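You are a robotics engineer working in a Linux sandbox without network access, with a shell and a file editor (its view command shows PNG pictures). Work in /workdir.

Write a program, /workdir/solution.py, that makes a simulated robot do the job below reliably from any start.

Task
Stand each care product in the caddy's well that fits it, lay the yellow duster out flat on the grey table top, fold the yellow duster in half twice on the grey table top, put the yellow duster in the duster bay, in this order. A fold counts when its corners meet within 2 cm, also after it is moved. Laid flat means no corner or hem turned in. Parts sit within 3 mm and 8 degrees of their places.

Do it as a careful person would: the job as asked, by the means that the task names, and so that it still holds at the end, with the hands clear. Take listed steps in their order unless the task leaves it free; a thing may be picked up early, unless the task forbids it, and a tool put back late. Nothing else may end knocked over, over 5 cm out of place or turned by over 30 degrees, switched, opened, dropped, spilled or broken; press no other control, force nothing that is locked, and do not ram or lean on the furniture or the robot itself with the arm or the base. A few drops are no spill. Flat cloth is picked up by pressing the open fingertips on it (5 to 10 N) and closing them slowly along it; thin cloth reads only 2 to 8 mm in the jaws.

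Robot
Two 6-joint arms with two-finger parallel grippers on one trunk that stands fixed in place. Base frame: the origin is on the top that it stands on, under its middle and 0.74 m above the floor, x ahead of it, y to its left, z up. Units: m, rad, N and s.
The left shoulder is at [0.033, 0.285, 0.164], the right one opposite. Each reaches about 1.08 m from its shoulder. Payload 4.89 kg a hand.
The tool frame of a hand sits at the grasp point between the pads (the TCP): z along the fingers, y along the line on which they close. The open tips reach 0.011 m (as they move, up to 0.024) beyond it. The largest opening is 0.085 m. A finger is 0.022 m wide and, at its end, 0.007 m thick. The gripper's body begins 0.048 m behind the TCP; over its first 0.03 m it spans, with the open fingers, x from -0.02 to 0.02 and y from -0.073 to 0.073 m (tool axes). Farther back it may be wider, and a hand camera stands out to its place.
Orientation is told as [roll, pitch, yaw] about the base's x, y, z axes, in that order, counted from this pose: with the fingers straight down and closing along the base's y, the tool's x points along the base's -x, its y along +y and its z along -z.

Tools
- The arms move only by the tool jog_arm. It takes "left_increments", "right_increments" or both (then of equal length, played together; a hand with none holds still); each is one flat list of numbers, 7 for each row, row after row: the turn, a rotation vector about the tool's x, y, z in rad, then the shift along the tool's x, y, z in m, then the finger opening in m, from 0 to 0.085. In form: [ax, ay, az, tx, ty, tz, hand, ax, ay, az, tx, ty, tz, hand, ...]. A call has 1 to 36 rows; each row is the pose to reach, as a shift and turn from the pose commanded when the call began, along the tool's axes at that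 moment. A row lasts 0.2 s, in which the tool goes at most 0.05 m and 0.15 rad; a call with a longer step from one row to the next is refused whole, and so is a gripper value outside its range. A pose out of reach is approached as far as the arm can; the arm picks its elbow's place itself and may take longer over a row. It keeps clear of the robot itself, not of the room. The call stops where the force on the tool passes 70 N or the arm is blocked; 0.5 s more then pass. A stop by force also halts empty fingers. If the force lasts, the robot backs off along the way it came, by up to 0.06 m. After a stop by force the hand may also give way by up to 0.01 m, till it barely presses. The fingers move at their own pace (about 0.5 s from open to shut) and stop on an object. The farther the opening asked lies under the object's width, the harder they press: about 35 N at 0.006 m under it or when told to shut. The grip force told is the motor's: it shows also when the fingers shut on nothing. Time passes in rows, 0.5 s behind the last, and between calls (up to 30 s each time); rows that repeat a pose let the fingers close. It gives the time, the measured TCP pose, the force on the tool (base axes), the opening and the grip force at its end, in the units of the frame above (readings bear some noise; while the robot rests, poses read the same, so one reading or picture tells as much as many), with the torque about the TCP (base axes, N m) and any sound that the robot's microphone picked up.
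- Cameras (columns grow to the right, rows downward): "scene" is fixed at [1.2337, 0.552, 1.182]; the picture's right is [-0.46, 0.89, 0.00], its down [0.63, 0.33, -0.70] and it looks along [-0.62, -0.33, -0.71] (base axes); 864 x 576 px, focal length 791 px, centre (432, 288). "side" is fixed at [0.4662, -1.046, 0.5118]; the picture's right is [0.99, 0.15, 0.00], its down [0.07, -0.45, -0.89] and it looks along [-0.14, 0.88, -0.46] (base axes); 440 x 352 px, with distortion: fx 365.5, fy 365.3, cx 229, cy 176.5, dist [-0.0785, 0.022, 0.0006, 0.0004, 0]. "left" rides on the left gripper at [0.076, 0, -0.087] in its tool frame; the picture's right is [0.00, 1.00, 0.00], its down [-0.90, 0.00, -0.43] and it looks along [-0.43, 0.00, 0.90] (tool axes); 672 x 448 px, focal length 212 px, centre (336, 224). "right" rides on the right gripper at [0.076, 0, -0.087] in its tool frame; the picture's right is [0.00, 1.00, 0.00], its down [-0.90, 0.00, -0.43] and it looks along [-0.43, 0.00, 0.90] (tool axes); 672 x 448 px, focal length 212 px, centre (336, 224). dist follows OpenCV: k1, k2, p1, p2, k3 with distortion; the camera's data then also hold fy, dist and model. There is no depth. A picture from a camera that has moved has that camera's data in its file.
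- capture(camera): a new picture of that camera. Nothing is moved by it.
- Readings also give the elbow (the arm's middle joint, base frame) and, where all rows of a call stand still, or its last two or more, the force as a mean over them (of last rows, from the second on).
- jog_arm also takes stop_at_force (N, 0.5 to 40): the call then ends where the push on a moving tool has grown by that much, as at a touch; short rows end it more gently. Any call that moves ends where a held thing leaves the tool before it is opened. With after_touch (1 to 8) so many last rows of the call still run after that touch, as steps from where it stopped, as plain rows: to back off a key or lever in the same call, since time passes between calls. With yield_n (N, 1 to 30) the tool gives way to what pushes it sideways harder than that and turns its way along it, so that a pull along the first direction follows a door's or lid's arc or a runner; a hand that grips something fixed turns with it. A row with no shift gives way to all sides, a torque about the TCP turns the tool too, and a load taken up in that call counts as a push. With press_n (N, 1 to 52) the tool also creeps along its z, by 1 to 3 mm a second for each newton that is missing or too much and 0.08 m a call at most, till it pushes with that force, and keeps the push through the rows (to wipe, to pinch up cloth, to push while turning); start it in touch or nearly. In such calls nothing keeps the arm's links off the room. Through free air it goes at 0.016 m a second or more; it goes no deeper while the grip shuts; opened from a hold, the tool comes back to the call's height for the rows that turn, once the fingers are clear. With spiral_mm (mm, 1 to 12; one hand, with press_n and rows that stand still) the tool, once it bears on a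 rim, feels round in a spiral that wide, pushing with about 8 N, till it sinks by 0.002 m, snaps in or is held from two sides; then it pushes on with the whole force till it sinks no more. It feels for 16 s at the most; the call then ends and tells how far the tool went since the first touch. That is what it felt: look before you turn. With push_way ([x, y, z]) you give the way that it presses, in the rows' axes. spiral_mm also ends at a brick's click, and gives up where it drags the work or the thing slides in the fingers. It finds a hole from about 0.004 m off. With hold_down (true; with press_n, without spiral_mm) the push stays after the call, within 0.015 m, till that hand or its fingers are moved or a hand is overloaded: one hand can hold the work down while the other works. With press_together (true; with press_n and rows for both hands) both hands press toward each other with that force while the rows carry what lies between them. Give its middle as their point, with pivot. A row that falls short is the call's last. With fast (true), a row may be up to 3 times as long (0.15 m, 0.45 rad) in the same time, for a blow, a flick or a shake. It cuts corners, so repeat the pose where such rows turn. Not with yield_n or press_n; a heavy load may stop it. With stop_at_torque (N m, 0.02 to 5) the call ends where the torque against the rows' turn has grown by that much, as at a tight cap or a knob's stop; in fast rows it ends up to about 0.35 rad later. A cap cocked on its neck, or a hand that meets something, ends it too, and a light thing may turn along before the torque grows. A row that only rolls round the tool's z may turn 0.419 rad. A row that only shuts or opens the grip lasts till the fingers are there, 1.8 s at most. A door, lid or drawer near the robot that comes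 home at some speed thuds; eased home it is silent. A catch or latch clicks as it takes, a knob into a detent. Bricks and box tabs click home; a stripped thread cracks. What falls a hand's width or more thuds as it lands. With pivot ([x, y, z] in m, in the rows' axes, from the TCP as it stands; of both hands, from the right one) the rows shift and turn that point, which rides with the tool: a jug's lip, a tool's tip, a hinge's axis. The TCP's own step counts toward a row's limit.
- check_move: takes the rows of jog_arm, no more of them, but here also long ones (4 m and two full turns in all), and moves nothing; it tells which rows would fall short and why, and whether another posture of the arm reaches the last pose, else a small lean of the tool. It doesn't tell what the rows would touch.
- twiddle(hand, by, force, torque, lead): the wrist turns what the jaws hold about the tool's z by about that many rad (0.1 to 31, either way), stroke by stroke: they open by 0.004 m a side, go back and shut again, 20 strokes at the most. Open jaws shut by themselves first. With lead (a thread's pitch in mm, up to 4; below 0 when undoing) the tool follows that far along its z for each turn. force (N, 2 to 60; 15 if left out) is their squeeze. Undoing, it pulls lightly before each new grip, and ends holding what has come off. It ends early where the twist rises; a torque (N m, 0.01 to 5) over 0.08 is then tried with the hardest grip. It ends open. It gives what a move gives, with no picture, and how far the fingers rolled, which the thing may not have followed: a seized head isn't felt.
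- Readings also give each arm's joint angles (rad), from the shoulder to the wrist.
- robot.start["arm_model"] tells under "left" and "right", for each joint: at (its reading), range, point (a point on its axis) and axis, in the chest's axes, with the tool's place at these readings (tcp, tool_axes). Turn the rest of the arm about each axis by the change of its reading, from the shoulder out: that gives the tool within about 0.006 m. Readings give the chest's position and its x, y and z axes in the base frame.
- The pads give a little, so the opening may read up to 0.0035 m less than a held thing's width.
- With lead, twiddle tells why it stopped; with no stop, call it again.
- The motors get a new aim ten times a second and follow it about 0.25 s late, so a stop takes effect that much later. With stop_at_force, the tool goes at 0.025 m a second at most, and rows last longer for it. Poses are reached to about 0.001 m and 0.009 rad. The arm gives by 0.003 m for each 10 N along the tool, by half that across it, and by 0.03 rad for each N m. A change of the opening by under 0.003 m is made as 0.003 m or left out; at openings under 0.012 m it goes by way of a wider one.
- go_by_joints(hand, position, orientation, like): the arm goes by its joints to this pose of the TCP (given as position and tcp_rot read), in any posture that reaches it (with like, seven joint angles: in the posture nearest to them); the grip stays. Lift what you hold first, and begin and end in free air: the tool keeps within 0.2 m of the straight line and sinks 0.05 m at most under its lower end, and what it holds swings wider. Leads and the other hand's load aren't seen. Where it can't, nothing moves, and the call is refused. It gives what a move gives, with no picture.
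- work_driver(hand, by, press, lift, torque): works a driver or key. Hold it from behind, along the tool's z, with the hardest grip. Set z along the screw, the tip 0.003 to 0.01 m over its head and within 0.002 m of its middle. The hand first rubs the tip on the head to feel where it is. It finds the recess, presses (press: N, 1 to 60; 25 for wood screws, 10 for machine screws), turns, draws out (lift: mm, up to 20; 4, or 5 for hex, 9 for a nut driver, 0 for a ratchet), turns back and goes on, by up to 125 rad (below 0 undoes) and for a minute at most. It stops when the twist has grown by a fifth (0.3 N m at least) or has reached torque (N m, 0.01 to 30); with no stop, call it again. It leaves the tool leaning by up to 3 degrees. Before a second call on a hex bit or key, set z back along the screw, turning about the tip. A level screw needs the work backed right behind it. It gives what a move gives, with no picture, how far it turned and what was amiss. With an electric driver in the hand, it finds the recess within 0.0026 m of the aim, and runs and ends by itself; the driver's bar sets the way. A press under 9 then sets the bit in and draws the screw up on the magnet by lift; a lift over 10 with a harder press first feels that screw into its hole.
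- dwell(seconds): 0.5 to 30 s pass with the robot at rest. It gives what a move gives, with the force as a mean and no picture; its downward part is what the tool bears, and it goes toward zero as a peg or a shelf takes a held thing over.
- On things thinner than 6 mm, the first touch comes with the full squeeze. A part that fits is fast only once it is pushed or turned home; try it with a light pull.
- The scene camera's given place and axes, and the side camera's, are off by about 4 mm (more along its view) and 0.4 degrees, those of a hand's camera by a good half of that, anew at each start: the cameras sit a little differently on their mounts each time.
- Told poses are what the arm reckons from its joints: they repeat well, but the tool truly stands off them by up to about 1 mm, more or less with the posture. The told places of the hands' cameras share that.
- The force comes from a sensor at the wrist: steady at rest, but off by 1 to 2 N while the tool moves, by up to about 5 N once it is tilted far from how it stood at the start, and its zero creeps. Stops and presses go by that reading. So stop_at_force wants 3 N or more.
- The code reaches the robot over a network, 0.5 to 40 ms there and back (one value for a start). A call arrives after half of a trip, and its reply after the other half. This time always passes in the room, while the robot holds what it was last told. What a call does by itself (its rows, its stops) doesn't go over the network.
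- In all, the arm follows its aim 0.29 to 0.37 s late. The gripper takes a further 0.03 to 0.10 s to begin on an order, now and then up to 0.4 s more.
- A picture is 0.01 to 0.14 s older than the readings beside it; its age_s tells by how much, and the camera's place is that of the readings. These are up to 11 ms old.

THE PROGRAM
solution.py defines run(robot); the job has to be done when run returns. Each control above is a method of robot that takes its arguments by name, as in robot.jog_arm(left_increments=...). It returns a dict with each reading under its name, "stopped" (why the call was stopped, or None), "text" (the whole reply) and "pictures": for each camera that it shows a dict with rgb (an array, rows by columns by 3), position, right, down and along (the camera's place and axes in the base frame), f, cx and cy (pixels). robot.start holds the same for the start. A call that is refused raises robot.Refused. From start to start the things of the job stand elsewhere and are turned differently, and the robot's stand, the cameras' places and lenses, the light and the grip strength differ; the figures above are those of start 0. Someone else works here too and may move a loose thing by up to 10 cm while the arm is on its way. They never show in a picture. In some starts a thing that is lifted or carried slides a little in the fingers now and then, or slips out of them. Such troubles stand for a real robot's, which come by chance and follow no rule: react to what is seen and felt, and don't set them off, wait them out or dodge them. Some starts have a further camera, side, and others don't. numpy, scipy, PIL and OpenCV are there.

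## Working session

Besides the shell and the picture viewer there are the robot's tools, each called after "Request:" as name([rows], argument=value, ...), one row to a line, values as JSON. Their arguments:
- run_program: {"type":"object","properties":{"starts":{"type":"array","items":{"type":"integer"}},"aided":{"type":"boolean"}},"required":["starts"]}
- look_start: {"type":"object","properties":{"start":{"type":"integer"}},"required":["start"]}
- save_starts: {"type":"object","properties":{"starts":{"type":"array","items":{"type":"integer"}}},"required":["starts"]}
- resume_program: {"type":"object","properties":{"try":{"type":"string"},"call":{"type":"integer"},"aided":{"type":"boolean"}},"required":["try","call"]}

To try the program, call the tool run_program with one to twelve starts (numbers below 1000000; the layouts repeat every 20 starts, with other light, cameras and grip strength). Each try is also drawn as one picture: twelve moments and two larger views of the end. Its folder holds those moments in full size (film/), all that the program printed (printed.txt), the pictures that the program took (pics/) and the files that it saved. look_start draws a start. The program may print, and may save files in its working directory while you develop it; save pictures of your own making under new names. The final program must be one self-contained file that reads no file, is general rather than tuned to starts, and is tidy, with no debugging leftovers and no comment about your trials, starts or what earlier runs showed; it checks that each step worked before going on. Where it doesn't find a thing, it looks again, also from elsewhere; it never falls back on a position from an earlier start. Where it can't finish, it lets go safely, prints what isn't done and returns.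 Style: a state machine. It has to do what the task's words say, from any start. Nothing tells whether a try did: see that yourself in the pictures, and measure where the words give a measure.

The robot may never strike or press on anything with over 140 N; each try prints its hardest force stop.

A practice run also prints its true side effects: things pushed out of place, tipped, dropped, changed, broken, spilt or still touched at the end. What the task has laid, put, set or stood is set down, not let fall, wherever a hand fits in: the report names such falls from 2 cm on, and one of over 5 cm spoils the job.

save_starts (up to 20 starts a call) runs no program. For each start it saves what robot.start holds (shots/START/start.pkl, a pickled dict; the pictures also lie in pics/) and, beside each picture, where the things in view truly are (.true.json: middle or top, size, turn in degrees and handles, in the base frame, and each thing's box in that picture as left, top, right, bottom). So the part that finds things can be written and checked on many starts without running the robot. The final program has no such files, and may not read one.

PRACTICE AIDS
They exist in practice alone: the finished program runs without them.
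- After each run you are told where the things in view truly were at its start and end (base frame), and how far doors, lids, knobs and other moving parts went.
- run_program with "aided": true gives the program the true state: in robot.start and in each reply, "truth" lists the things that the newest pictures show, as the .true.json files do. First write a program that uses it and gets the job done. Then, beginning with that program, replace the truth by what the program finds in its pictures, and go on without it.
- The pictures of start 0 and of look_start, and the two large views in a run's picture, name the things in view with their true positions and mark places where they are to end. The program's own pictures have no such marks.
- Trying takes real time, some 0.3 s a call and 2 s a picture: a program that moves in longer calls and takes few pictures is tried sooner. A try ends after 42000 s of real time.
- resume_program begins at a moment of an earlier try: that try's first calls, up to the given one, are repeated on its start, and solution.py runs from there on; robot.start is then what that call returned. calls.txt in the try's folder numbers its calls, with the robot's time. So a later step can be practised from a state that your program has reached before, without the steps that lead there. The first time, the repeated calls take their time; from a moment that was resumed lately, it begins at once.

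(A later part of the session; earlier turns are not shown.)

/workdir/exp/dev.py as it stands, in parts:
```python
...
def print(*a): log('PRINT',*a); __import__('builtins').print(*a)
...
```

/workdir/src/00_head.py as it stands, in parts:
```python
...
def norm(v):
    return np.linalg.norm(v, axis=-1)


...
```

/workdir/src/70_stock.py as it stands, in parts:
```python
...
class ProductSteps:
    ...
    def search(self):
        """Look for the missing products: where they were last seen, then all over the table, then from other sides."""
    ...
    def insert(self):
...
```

```bash
cd /workdir && cat show.py | head -40; cat seq.py | head -30; cat looks.py | head -30; cat tools.py
```

```text
import sys,glob,tools,cv2,numpy as np
run=sorted(glob.glob('runs/'+sys.argv[1]+'*'))[0]
sel=sys.argv[2].split(',') if len(sys.argv)>2 else ['*']
cs=tools.caps(run)
def ok(c):
    n=int(c['file'].split('cap_')[1][:3])
    for s in sel:
        if s=='*': return True
        if s[0].isdigit():
            a,_,b=s.partition('-')
            if int(a)<=n<=int(b or a): return True
        elif s==c['tag'].replace(' ','_'): return True
cs=[c for c in cs if ok(c)]
ims=[]
for c in cs:
    im=c['rgb'].copy(); d=c['truth'].get('yellow duster')
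    if d:
        for i,p in enumerate(d['own_corners']):
            u=tools.proj(c,p)
            if np.abs(u).max()<2000 and (np.array(p)-c['position'])@c['along']>0: cv2.circle(im,tuple(u.round().astype(int)),2,(0,0,255),-1); cv2.putText(im,str(i),tuple(u.round().astype(int)+3),0,.45,(0,0,255),1)
    ims.append(cv2.resize(im,(672,448),interpolation=cv2.INTER_AREA))
tools.grid(ims,int(sys.argv[4]) if len(sys.argv)>4 else 3,'v/g.png',[c['file'].split('cap_')[1][:-4]+' '+c['cam'] for c in cs],float(sys.argv[3]) if len(sys.argv)>3 else .8)
"""seq.py run starts first n res: the duster before each action, with the pinches that followed"""
import sys,glob,tools,cv2,numpy as np,re
def actions(run):
    A=[]; last=None; state=None
    for l in open(run+'/log.txt'):
        m=re.search(r'cap (\d+) \w+ inspect',l)
        if m: last=int(m[1])
        if ' STATE ' in l: state=l.split()[-1]
        if state=='INSPECT' and re.search(r'\]   find ',l): A.append(dict(cap=last,line=l,pinch=[],state='',var='',note=''))
        if not A: continue
        if ' STATE ' in l and state not in('INSPECT','RECOVER_DUSTER') and not A[-1]['state']: A[-1]['state']=state
        if 'VARIANT' in l: A[-1]['var']=l.split('VARIANT')[1].split()[0]
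        if 'PRINT' in l: A[-1]['note']='!'
        if 'best_plan' in l and 'None' not in l: A[-1]['pinch']=eval(l.split('s ',1)[1].replace('left','"l"').replace('right','"r"'))
    return A
if __name__=='__main__':
  pre=sys.argv[1]; starts=sys.argv[2].split(','); first=int(sys.argv[3]); n=int(sys.argv[4]); res=float(sys.argv[5]); cols=int(sys.argv[6]) if len(sys.argv)>6 else n
  ims=[];lab=[]
  for s in starts:
    run=f'runs/{pre}_start{s}'; A=actions(run); A=A[first:][:n]; cs={int(c['file'].split('cap_')[1][:3]):c for c in tools.caps(run,'inspect')}
    for a in A:
        c=cs[a['cap']]; d=c['truth']['yellow duster']; m=np.array(d['centre']); x0,y0=m[0]-.215,m[1]-.25
        T=tools.rect(c,x0,x0+.43,y0,y0+.50,.002,res).copy(); U=lambda p:tuple(np.array([(p[1]-y0)/res,(p[0]-x0)/res]).round().astype(int))
        for i,p in enumerate(d['own_corners']): cv2.circle(T,U(p),2,(0,0,255),-1); cv2.putText(T,str(i),tuple(np.add(U(p),3)),0,.4,(0,0,255),1)
        for h,p,w,*_ in a['pinch']: cv2.line(T,U(p),U(np.subtract(p,np.multiply(w,.05))),(255,0,0),2)
        ims.append(T); lab.append('%s#%d %.2f %s%s%s'%(s,a['cap'],d['lies_open'],a['state'][:2],a['var'],a['note']))
    for _ in range(n-len(A)): ims.append(np.zeros((9,9,3),'u1')); lab.append('')
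  tools.grid(ims,cols,'v/g.png',lab,1)
import sys,glob,tools,cv2,numpy as np,pickle
pre=sys.argv[1]; starts=sys.argv[2].split(','); tags=sys.argv[3].split(',') if len(sys.argv)>3 else ['look','half','quarter']; n=int(sys.argv[4]) if len(sys.argv)>4 else 7
res=float(sys.argv[5]) if len(sys.argv)>5 else .002
ims=[];lab=[]
for s in starts:
    cs=[c for t in tags for c in tools.caps(f'runs/{pre}_start{s}',t)]; cs.sort(key=lambda c:c['file']); cs=cs[:n]
    for c in cs:
        d=c['truth']['yellow duster']; m=np.array(d['centre']); x0,y0=m[0]-.23,m[1]-.26
        T=tools.rect(c,x0,x0+.46,y0,y0+.52,.002,res).copy()
        for i,p in enumerate(d['own_corners']):
            u=np.array([(p[1]-y0)/res,(p[0]-x0)/res]).round().astype(int); cv2.circle(T,tuple(u),2,(0,0,255),-1); cv2.putText(T,str(i),tuple(u+3),0,.4,(0,0,255),1)
        ims.append(T); lab.append('%s #%s %.2f'%(s,c['file'].split('cap_')[1][:3],d['lies_open']))
    for _ in range(n-len(cs)): ims.append(np.zeros((9,9,3),'u1')); lab.append('')
tools.grid(ims,n,'v/g.png',lab,1)
import pickle, glob, json, cv2, numpy as np, os, sys
def load(run, pat='*'):
    out=[]
    for f in sorted(glob.glob(f'{run}/pics/{pat}.json')):
        if 'true' in f: continue
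        c=json.load(open(f))
        for k in ('position','right','down','along'): c[k]=np.array(c[k])
        c['rgb']=cv2.imread(f[:-5]+'.png')[:,:,::-1].copy(); c['name']=os.path.basename(f)[:-5]
        out.append(c)
    return out
def grid(ims,cols,path,labels=None,scale=1.0,bgr=False):
    ims=[(i if i.ndim==3 else cv2.cvtColor(i.astype('u1'),cv2.COLOR_GRAY2BGR)) for i in ims]
    ims=[np.ascontiguousarray(i if bgr else i[:,:,::-1]).copy() for i in ims]
    if scale!=1: ims=[cv2.resize(i,None,fx=scale,fy=scale,interpolation=cv2.INTER_AREA if scale<1 else cv2.INTER_CUBIC) for i in ims]
    h=max(i.shape[0] for i in ims); w=max(i.shape[1] for i in ims)
    rows=(len(ims)+cols-1)//cols
    G=np.zeros((rows*h,cols*w,3),'u1')
    for k,i in enumerate(ims):
        if labels: cv2.putText(i,str(labels[k]),(4,16),0,.5,(0,0,255),1,cv2.LINE_AA)
        G[k//cols*h:k//cols*h+i.shape[0],k%cols*w:k%cols*w+i.shape[1]]=i
    cv2.imwrite(path,G)
if __name__=='__main__':
    run=sorted(glob.glob('runs/'+sys.argv[1]+'*'))[0]
    sel=sys.argv[2] if len(sys.argv)>2 else '*'
    cs=[c for s in sel.split(',') for c in load(run,s)]
    cs=[c for c in cs if not c['name'].startswith('000') or sel!='*']
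    cs.sort(key=lambda c:c['name'])
    sc=float(sys.argv[3]) if len(sys.argv)>3 else 1; cols=int(sys.argv[4]) if len(sys.argv)>4 else 3
    ims=[c['rgb'] if c['rgb'].shape[1]==672 else cv2.resize(c['rgb'],(672,448),interpolation=cv2.INTER_AREA) for c in cs]
    grid(ims,cols,'v/g.png',[c['name'] for c in cs],sc)
def proj(c,P):
    Q=np.asarray(P,float)-c['position']; z=Q@c['along']
    return np.stack([c['cx']+c['f']*(Q@c['right'])/z-.5,c['cy']+c['f']*(Q@c['down'])/z-.5],-1)
def rect(c,x0,x1,y0,y1,z,res):
    X,Y=np.meshgrid(np.arange(x0,x1,res),np.arange(y0,y1,res),indexing='ij')
    uv=proj(c,np.stack([X,Y,0*X+z],-1)).astype('f4')
    return cv2.remap(c['rgb'],uv[...,0],uv[...,1],cv2.INTER_CUBIC)
def caps(run,pat='*'):
    out=[]
    for f in sorted(glob.glob(f'{run}/cap_*_{pat}.pkl')):
        c=pickle.load(open(f,'rb')); c['rgb']=cv2.imdecode(c['png'],1)[:,:,::-1].copy(); c['file']=f; out.append(c)
    return out
```

```bash
cd /workdir && python3 seq.py 084 54 0 18 0.0016 6
```

```text
(no output)
```

View /workdir/v/g.png

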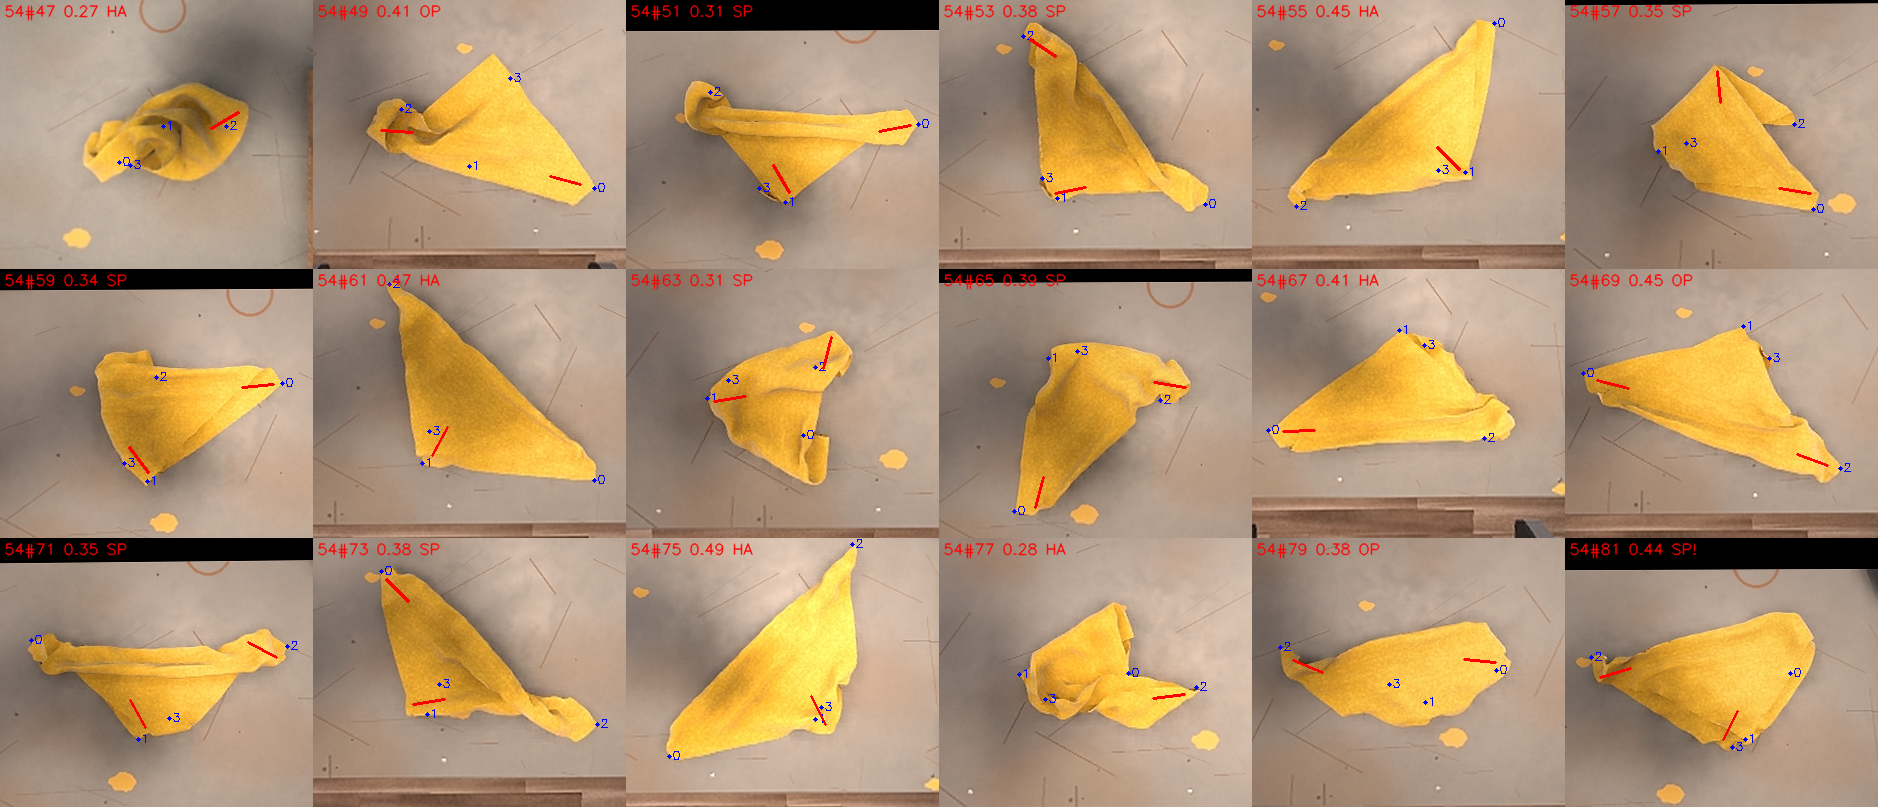

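```bash
cd /workdir && cat > exp/t_dbl.py <<'E'
import sys,glob,re,numpy as np
sys.path.insert(0,'/workdir')
for run in sorted((r for p in sys.argv[1:] for r in glob.glob('runs/'+p+'_start*'))):
    rows=[];cur=None;state=None
    for l in open(run+'/log.txt'):
        if ' STATE ' in l: state=l.split()[-1]
        m=re.search(r'cap (\d+) \w+ inspect',l)
        if m: cap=int(m[1])
        if state=='INSPECT' and re.search(r'\]   find .*TRUE',l):
            m=re.search(r'TRUE (\S+) \S+ (\[\[.*?\]\])',l); cur=dict(cap=cap,a=float(m[1]),c=np.array(eval(m[2])),st=None,w=None,p=None,bad=''); rows.append(cur)
        if not cur: continue
        if state in('HANG','SPREAD','OPEN_OUT'):
            cur['st']=state
            if 'best_plan' in l and 'None' not in l: cur['p']=eval(l.split('s ',1)[1].replace('left','"l"').replace('right','"r"'))
            if 'press_n' in l and cur['w'] is None: cur['w']=dict((h,float(w)) for h,w in re.findall(r' ([lr]) \[[^\]]*\] w (\S+)',l))
            elif cur['w'] and 'w2' not in cur and ' jog ' in l: cur['w2']=dict((h,float(w)) for h,w in re.findall(r' ([lr]) \[[^\]]*\] w (\S+)',l))
            if 'PRINT' in l: cur['bad']='!'
    for r,n in zip(rows,rows[1:]):
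        if r['st']!='SPREAD' or not r['w'] or r['a']>.8: continue
        s=''
        for h,p,w,*_ in r['p']:
            d=np.linalg.norm(r['c'][:,:2]-(np.array(p)-.045*np.array(w)),axis=1); o=np.argsort(d)
            s+='  w %.1f/%.1f c%d:%3.0f c%d:%3.0f |'%(r['w'][h]*1e3,r.get('w2',r['w'])[h]*1e3,o[0],d[o[0]]*1e3,o[1],d[o[1]]*1e3)
        print(run[5:].replace('start',''),'#%d'%r['cap'],'%.2f->%.2f'%(r['a'],n['a']),s,r['bad'])
E
python3 exp/t_dbl.py 083 084
```

```text
083_22 #50 0.54->0.99   w 2.3/2.3 c3: 15 c0:286 |  w 2.0/2.0 c2: 16 c0:138 | 
083_23 #51 0.56->0.53   w 8.1/0.0 c1: 24 c3: 96 |  w 6.0/2.7 c0:  9 c3:228 | !
083_23 #57 0.66->0.97   w 2.7/2.7 c0: 23 c2: 81 |  w 2.1/2.1 c3: 15 c2:246 | 
083_24 #54 0.40->0.39   w 0.0/0.0 c3: 26 c2: 60 |  w 2.7/2.7 c0: 19 c1: 80 | !
083_24 #60 0.59->0.99   w 2.4/2.4 c0: 23 c2: 76 |  w 2.7/2.7 c1: 18 c2:231 | 
083_27 #53 0.43->0.77   w 2.7/2.7 c1: 28 c3:150 |  w 1.9/1.9 c0: 15 c3:118 | 
083_27 #55 0.77->0.94   w 2.4/2.4 c3:  7 c0:213 |  w 7.3/7.3 c2: 26 c3:274 | 
083_28 #50 0.35->0.73   w 3.1/3.1 c2: 17 c3:180 |  w 6.1/2.4 c1: 25 c3: 63 | 
083_28 #52 0.73->0.98   w 2.4/2.4 c1: 22 c2:245 |  w 2.4/2.4 c0: 23 c3:164 | 
083_29 #51 0.61->0.94   w 3.2/3.2 c1: 17 c2:242 |  w 2.3/2.3 c0: 20 c2: 69 | 
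083_30 #53 0.73->0.93   w 2.3/2.3 c1: 13 c2:215 |  w 2.3/2.3 c0: 28 c2:153 | 
083_31 #55 0.59->0.99   w 2.4/2.4 c1: 15 c2:213 |  w 2.4/2.4 c0: 21 c2:149 | 
083_33 #50 0.50->0.89   w 3.7/2.4 c1: 19 c3:105 |  w 2.0/2.0 c0: 19 c3:247 | 
083_36 #62 0.65->0.98   w 2.5/2.5 c3: 15 c0:262 |  w 6.1/2.9 c2: 25 c0: 84 | 
083_38 #51 0.57->0.95   w 4.0/3.5 c0: 19 c2:107 |  w 2.4/2.4 c3: 21 c2:230 | 
084_40 #52 0.55->0.83   w 2.4/2.4 c2: 26 c0: 35 |  w 3.1/3.1 c1: 19 c0:261 | 
084_40 #94 0.49->0.96   w 2.7/2.7 c0: 19 c3:281 |  w 5.4/2.4 c1: 23 c3: 75 | 
084_41 #51 0.66->0.99   w 13.0/13.0 c0: 25 c2: 80 |  w 2.2/2.2 c3: 15 c2:251 | 
084_41 #85 0.42->0.81   w 3.2/3.2 c2: 25 c0: 54 |  w 4.3/3.6 c3: 20 c0:205 | 
084_42 #64 0.41->0.49   w 2.4/2.4 c1: 17 c3:129 |  w 7.2/7.2 c2: 14 c3: 98 | 
084_42 #66 0.49->0.98   w 2.1/2.4 c0: 16 c3:238 |  w 2.4/2.4 c1: 14 c3:150 | 
084_46 #51 0.55->0.98   w 2.3/2.3 c0: 22 c2: 47 |  w 3.1/3.1 c3: 20 c2:238 | 
084_46 #88 0.49->0.84   w 2.3/2.3 c3: 33 c2:152 |  w 2.3/2.3 c0: 21 c1:136 | 
084_48 #50 0.47->0.98   w 6.4/2.3 c1: 23 c3: 63 |  w 6.4/2.9 c0: 17 c3:263 | 
084_49 #52 0.61->0.90   w 1.9/1.9 c0:  8 c2:227 |  w 2.5/2.5 c3: 23 c2:140 | 
084_49 #91 0.29->0.24   w 4.7/4.3 c0:109 c1:142 |  w 4.3/4.0 c3: 24 c2: 25 | 
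084_49 #98 0.30->0.56   w 7.1/2.8 c1:  9 c0:108 |  w 10.5/4.0 c2: 38 c3:105 | 
084_50 #51 0.63->0.95   w 4.0/2.3 c2: 22 c0: 72 |  w 2.3/2.3 c1: 24 c0:238 | 
084_50 #89 0.34->0.24   w 5.2/5.2 c1:141 c0:150 |  w 5.9/3.2 c2: 26 c3: 31 | 
084_50 #96 0.47->0.64   w 2.3/2.3 c1: 21 c3:143 |  w 4.9/2.9 c0: 31 c1:256 | 
084_50 #98 0.64->1.00   w 2.3/2.3 c2: 26 c3:106 |  w 2.3/2.3 c1: 15 c3:206 | 
084_51 #63 0.61->0.99   w 2.5/2.5 c1: 15 c2:162 |  w 5.9/2.5 c0:  5 c2:132 | 
084_52 #57 0.33->0.51   w 4.7/4.7 c3: 19 c2:145 |  w 6.8/6.5 c1: 46 c0:106 | 
084_52 #59 0.51->0.77   w 2.2/2.2 c0: 18 c2:187 |  w 4.0/4.0 c3: 13 c2:112 | 
084_52 #61 0.77->0.90   w 5.0/2.5 c2: 22 c3:116 |  w 2.9/2.9 c1: 22 c3:241 | 
084_52 #85 0.59->0.95   w 2.5/2.5 c3: 16 c0:274 |  w 4.0/2.5 c2: 18 c0:189 | 
084_54 #51 0.31->0.38   w 6.9/6.0 c1: 22 c3: 46 |  w 2.1/2.1 c0: 18 c1:231 | 
084_54 #53 0.38->0.45   w 3.6/3.6 c2: 17 c3:220 |  w 3.9/3.9 c1:  9 c3: 34 | 
084_54 #57 0.35->0.34   w 3.3/3.3 c0: 28 c2:112 |  w 8.4/7.2 c3:122 c2:147 | 
084_54 #59 0.34->0.47   w 8.4/3.3 c1: 20 c3: 36 |  w 1.5/1.5 c0: 19 c2:183 | 
084_54 #63 0.31->0.39   w 6.3/5.1 c2: 49 c0:157 |  w 7.2/3.9 c1: 17 c3: 38 | 
084_54 #65 0.39->0.41   w 3.3/3.3 c0: 36 c1:234 |  w 7.2/6.3 c2: 41 c3:177 | 
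084_54 #71 0.35->0.38   w 7.5/3.9 c1: 24 c3: 43 |  w 6.0/2.7 c2: 27 c3:193 | 
084_54 #73 0.38->0.49   w 2.1/2.1 c0: 20 c3:184 |  w 8.4/2.7 c1: 24 c3: 48 | 
084_55 #75 0.36->0.42   w 2.5/2.5 c0: 19 c3:132 |  w 4.7/2.5 c1: 10 c3:113 | 
084_55 #77 0.42->0.43   w 4.7/4.5 c3: 68 c1: 76 |  w 2.5/2.5 c2: 17 c1:193 | 
084_55 #87 0.42->0.48   w 2.5/2.5 c1: 19 c2:202 |  w 5.3/4.7 c2: 27 c0: 64 | 
084_55 #89 0.48->0.50   w 4.5/4.5 c3: 14 c0:182 |  w 0.0/0.0 c1: 64 c2:213 | !
084_55 #95 0.48->0.54   w 6.0/3.2 c1: 39 c2: 92 |  w 2.7/2.7 c0: 22 c2: 88 | 
084_55 #97 0.54->0.93   w 2.0/2.0 c0: 14 c1:203 |  w 4.7/2.5 c3: 13 c2:148 | 
```

```bash
cd /workdir && python3 seq.py 084 55,45,52,42 0 14 0.0019 7
```

```text
(no output)
```

View /workdir/v/g.png

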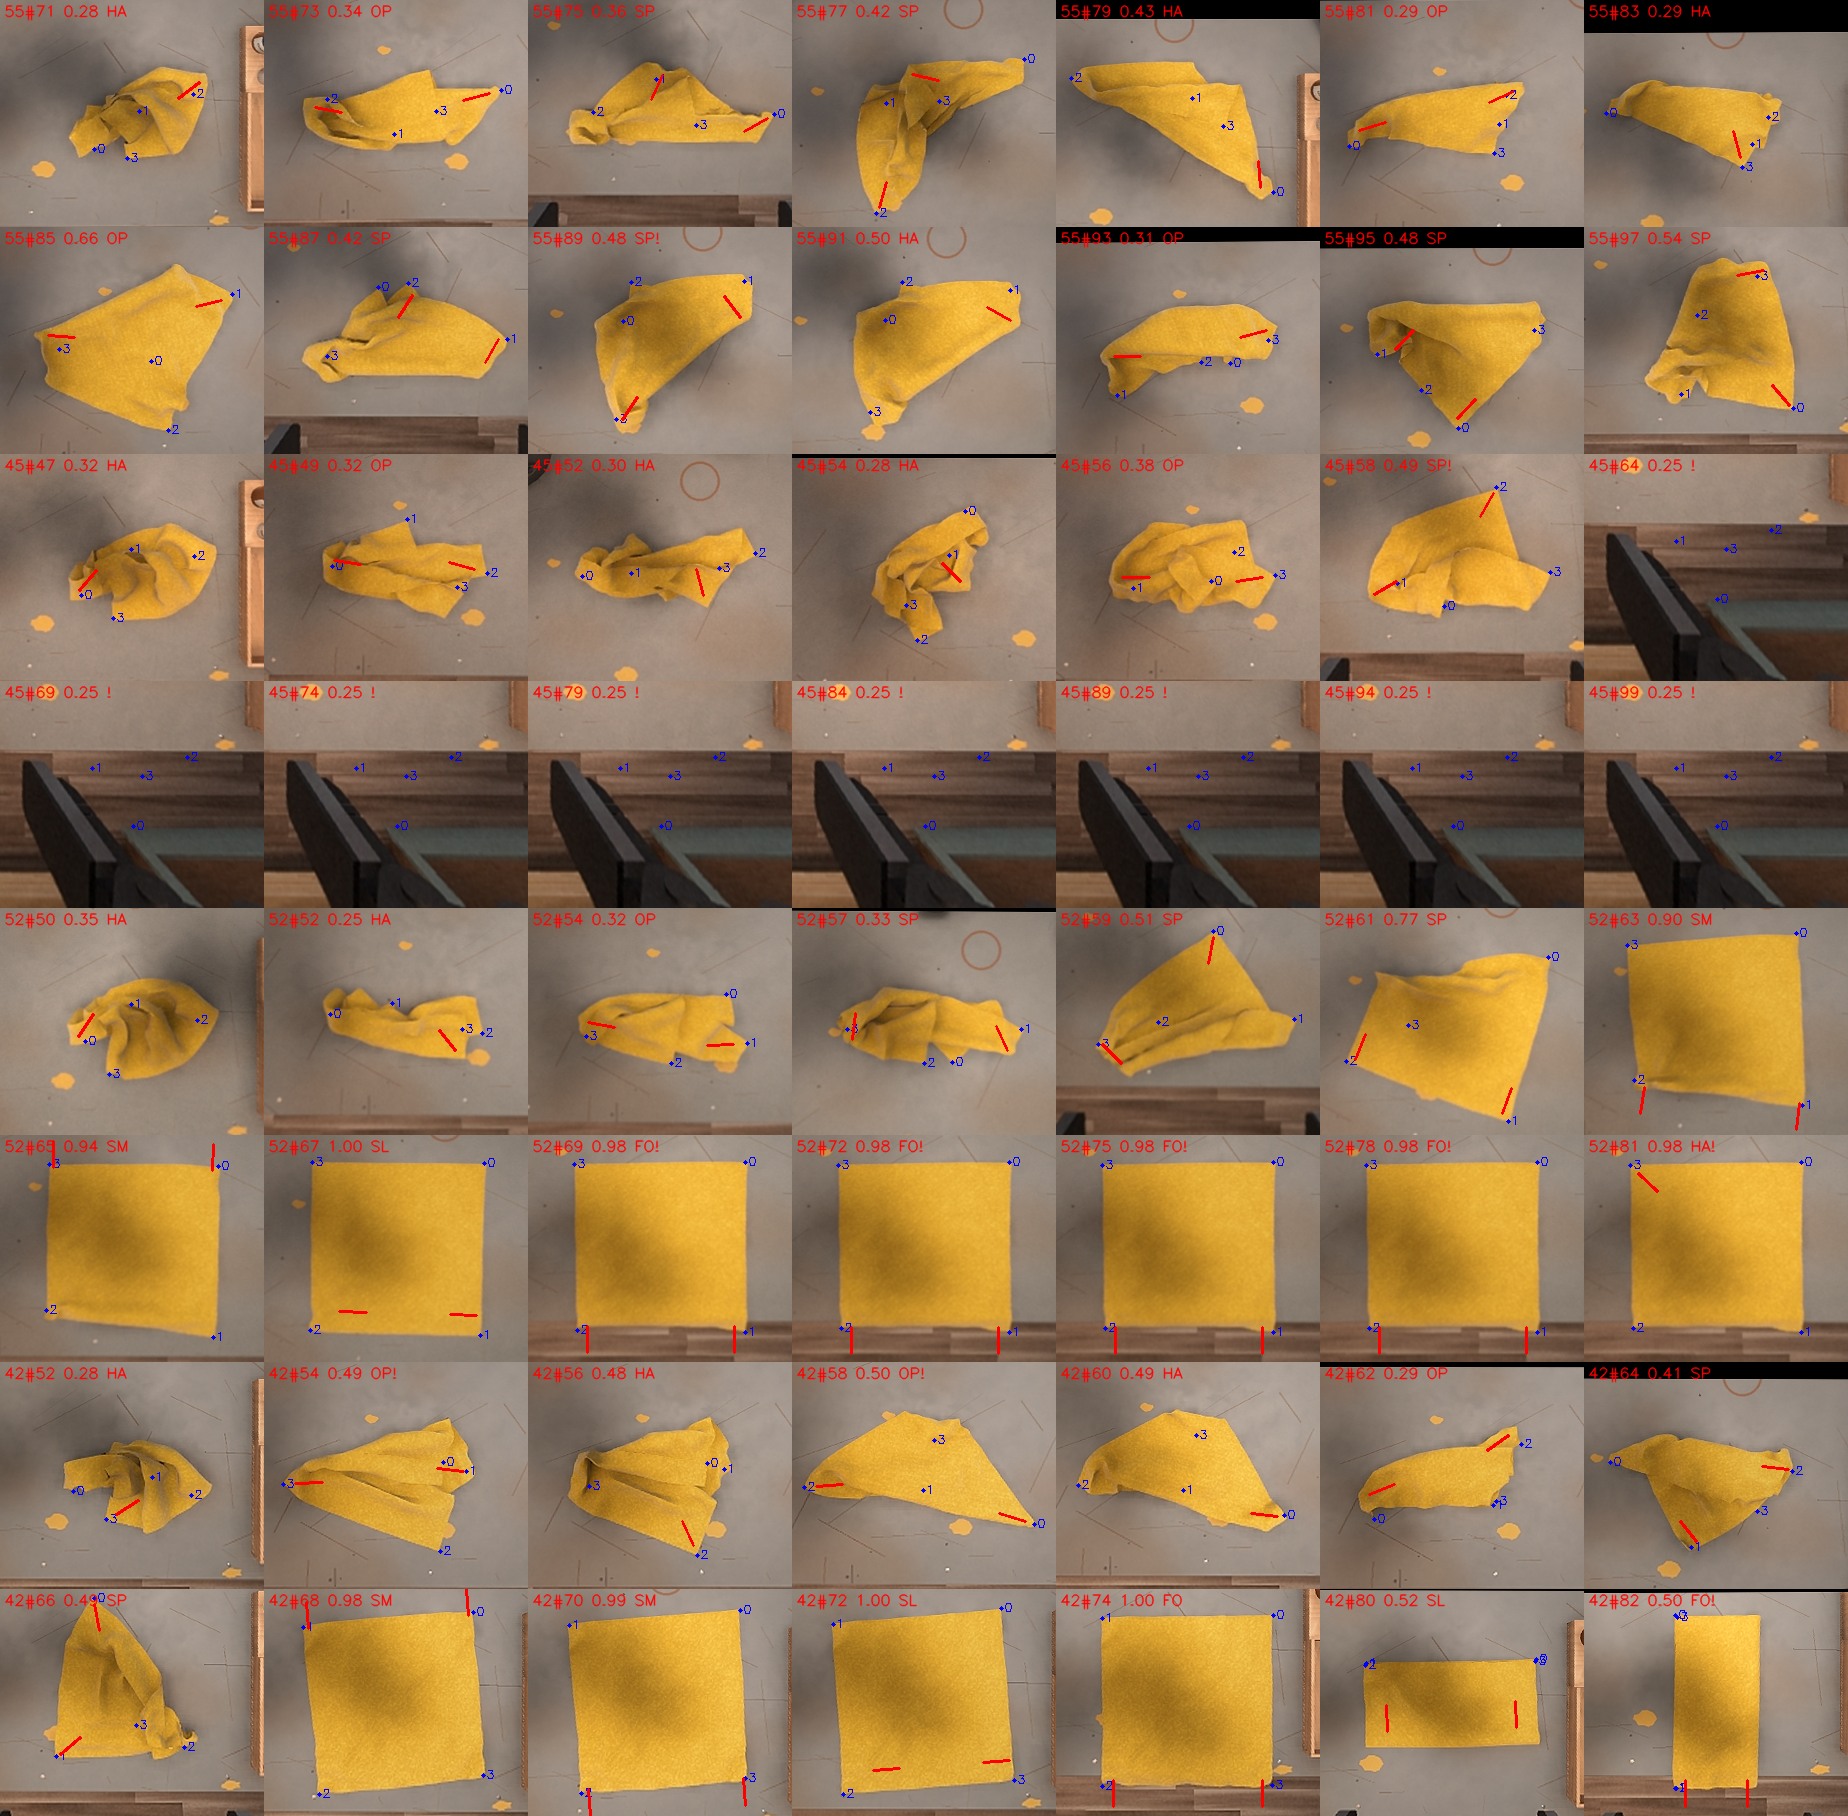

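```bash
cd /workdir && cat exp/t_front.py exp/ed.py; python3 exp/t_front.py 2>&1 | tail -30
```

```text
exec(open('exp/t_tip.py').read().split("def tip(")[0])
class H: pass
ims=[]
for run in sorted(glob.glob('runs/08[34]_*')):
    fs=sorted(glob.glob(run+'/cap_*.pkl')); k=int(run.split('start')[1]); F=0.55 if k%20==11 else 0.6; out=[]
    for i,f in enumerate(fs):
        if 'slide' in f:
            for g in (fs[i-1],f) if not out else (f,):
                c=pickle.load(open(g,'rb')); c['rgb']=cv2.imdecode(c['png'],1)[:,:,::-1].copy()
                s=Scene(H()); s.table=np.array([[0,0],[F-.0021,0]]); s.recent.append(pic(c)); s.measure_front(); out.append(round((s.table[1,0]-F)*1000,1))
                if len(out)<=2 and k in (52,40,24,48):
                    P=s.recent[-1]; pts=spread_out(np.arange(F-.03,F+.03,.00025),np.arange(-.25,.15,.001)).reshape(400,-1,3); im=sampled(c['rgb'],P.project(pts)); im[::8,120]=(255,0,0); ims.append(im)
    if out: print(run,out[:4])
tools.grid(ims,8,'v/g.png')
def sub(p,pairs):
    s=open(p).read()
    for a,b in pairs:
        assert s.count(a)==1,(p,a,s.count(a))
        s=s.replace(a,b)
    open(p,'w').write(s)
def between(p,a,b,new):
    s=open(p).read(); i=s.index(a); j=s.index(b,i); open(p,'w').write(s[:i]+new+s[j:])
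runs/083_start22 [np.float64(0.4), np.float64(-1.1), np.float64(4.9), np.float64(0.9)]
runs/083_start23 [np.float64(-0.6), np.float64(-1.6), np.float64(-0.6), np.float64(0.9)]
runs/083_start24 [np.float64(-1.6), np.float64(-0.1), np.float64(-1.1), np.float64(0.4)]
runs/083_start27 [np.float64(-0.6), np.float64(-0.6), np.float64(-0.6), np.float64(0.9)]
runs/083_start28 [np.float64(-1.1), np.float64(0.4), np.float64(2.4), np.float64(2.4)]
runs/083_start29 [np.float64(-1.1), np.float64(-0.6), np.float64(1.4), np.float64(0.9)]
runs/083_start30 [np.float64(1.4), np.float64(1.4), np.float64(2.4), np.float64(2.9)]
runs/083_start31 [np.float64(-0.1), np.float64(-0.1), np.float64(4.4), np.float64(0.4)]
runs/083_start33 [np.float64(1.9), np.float64(1.9), np.float64(0.4), np.float64(3.4)]
runs/083_start36 [np.float64(-0.6), np.float64(0.4), np.float64(-0.1), np.float64(1.4)]
runs/083_start38 [np.float64(0.4), np.float64(-0.1), np.float64(0.4), np.float64(2.4)]
runs/084_start40 [np.float64(-2.1), np.float64(-1.1), np.float64(-0.6), np.float64(-1.1)]
runs/084_start41 [np.float64(0.4), np.float64(0.9), np.float64(0.4), np.float64(0.9)]
runs/084_start42 [np.float64(-2.1), np.float64(-0.6), np.float64(-1.6), np.float64(-0.1)]
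runs/084_start46 [np.float64(-0.6), np.float64(-0.1), np.float64(0.9), np.float64(0.4)]
runs/084_start48 [np.float64(-1.6), np.float64(-0.6), np.float64(0.9), np.float64(2.4)]
runs/084_start49 [np.float64(-11.6), np.float64(1.4), np.float64(1.4), np.float64(3.9)]
runs/084_start50 [np.float64(2.4), np.float64(2.9), np.float64(3.9), np.float64(4.9)]
runs/084_start51 [np.float64(1.9), np.float64(1.4), np.float64(1.4), np.float64(2.9)]
runs/084_start52 [np.float64(0.9), np.float64(1.9), np.float64(2.4), np.float64(-0.6)]
```

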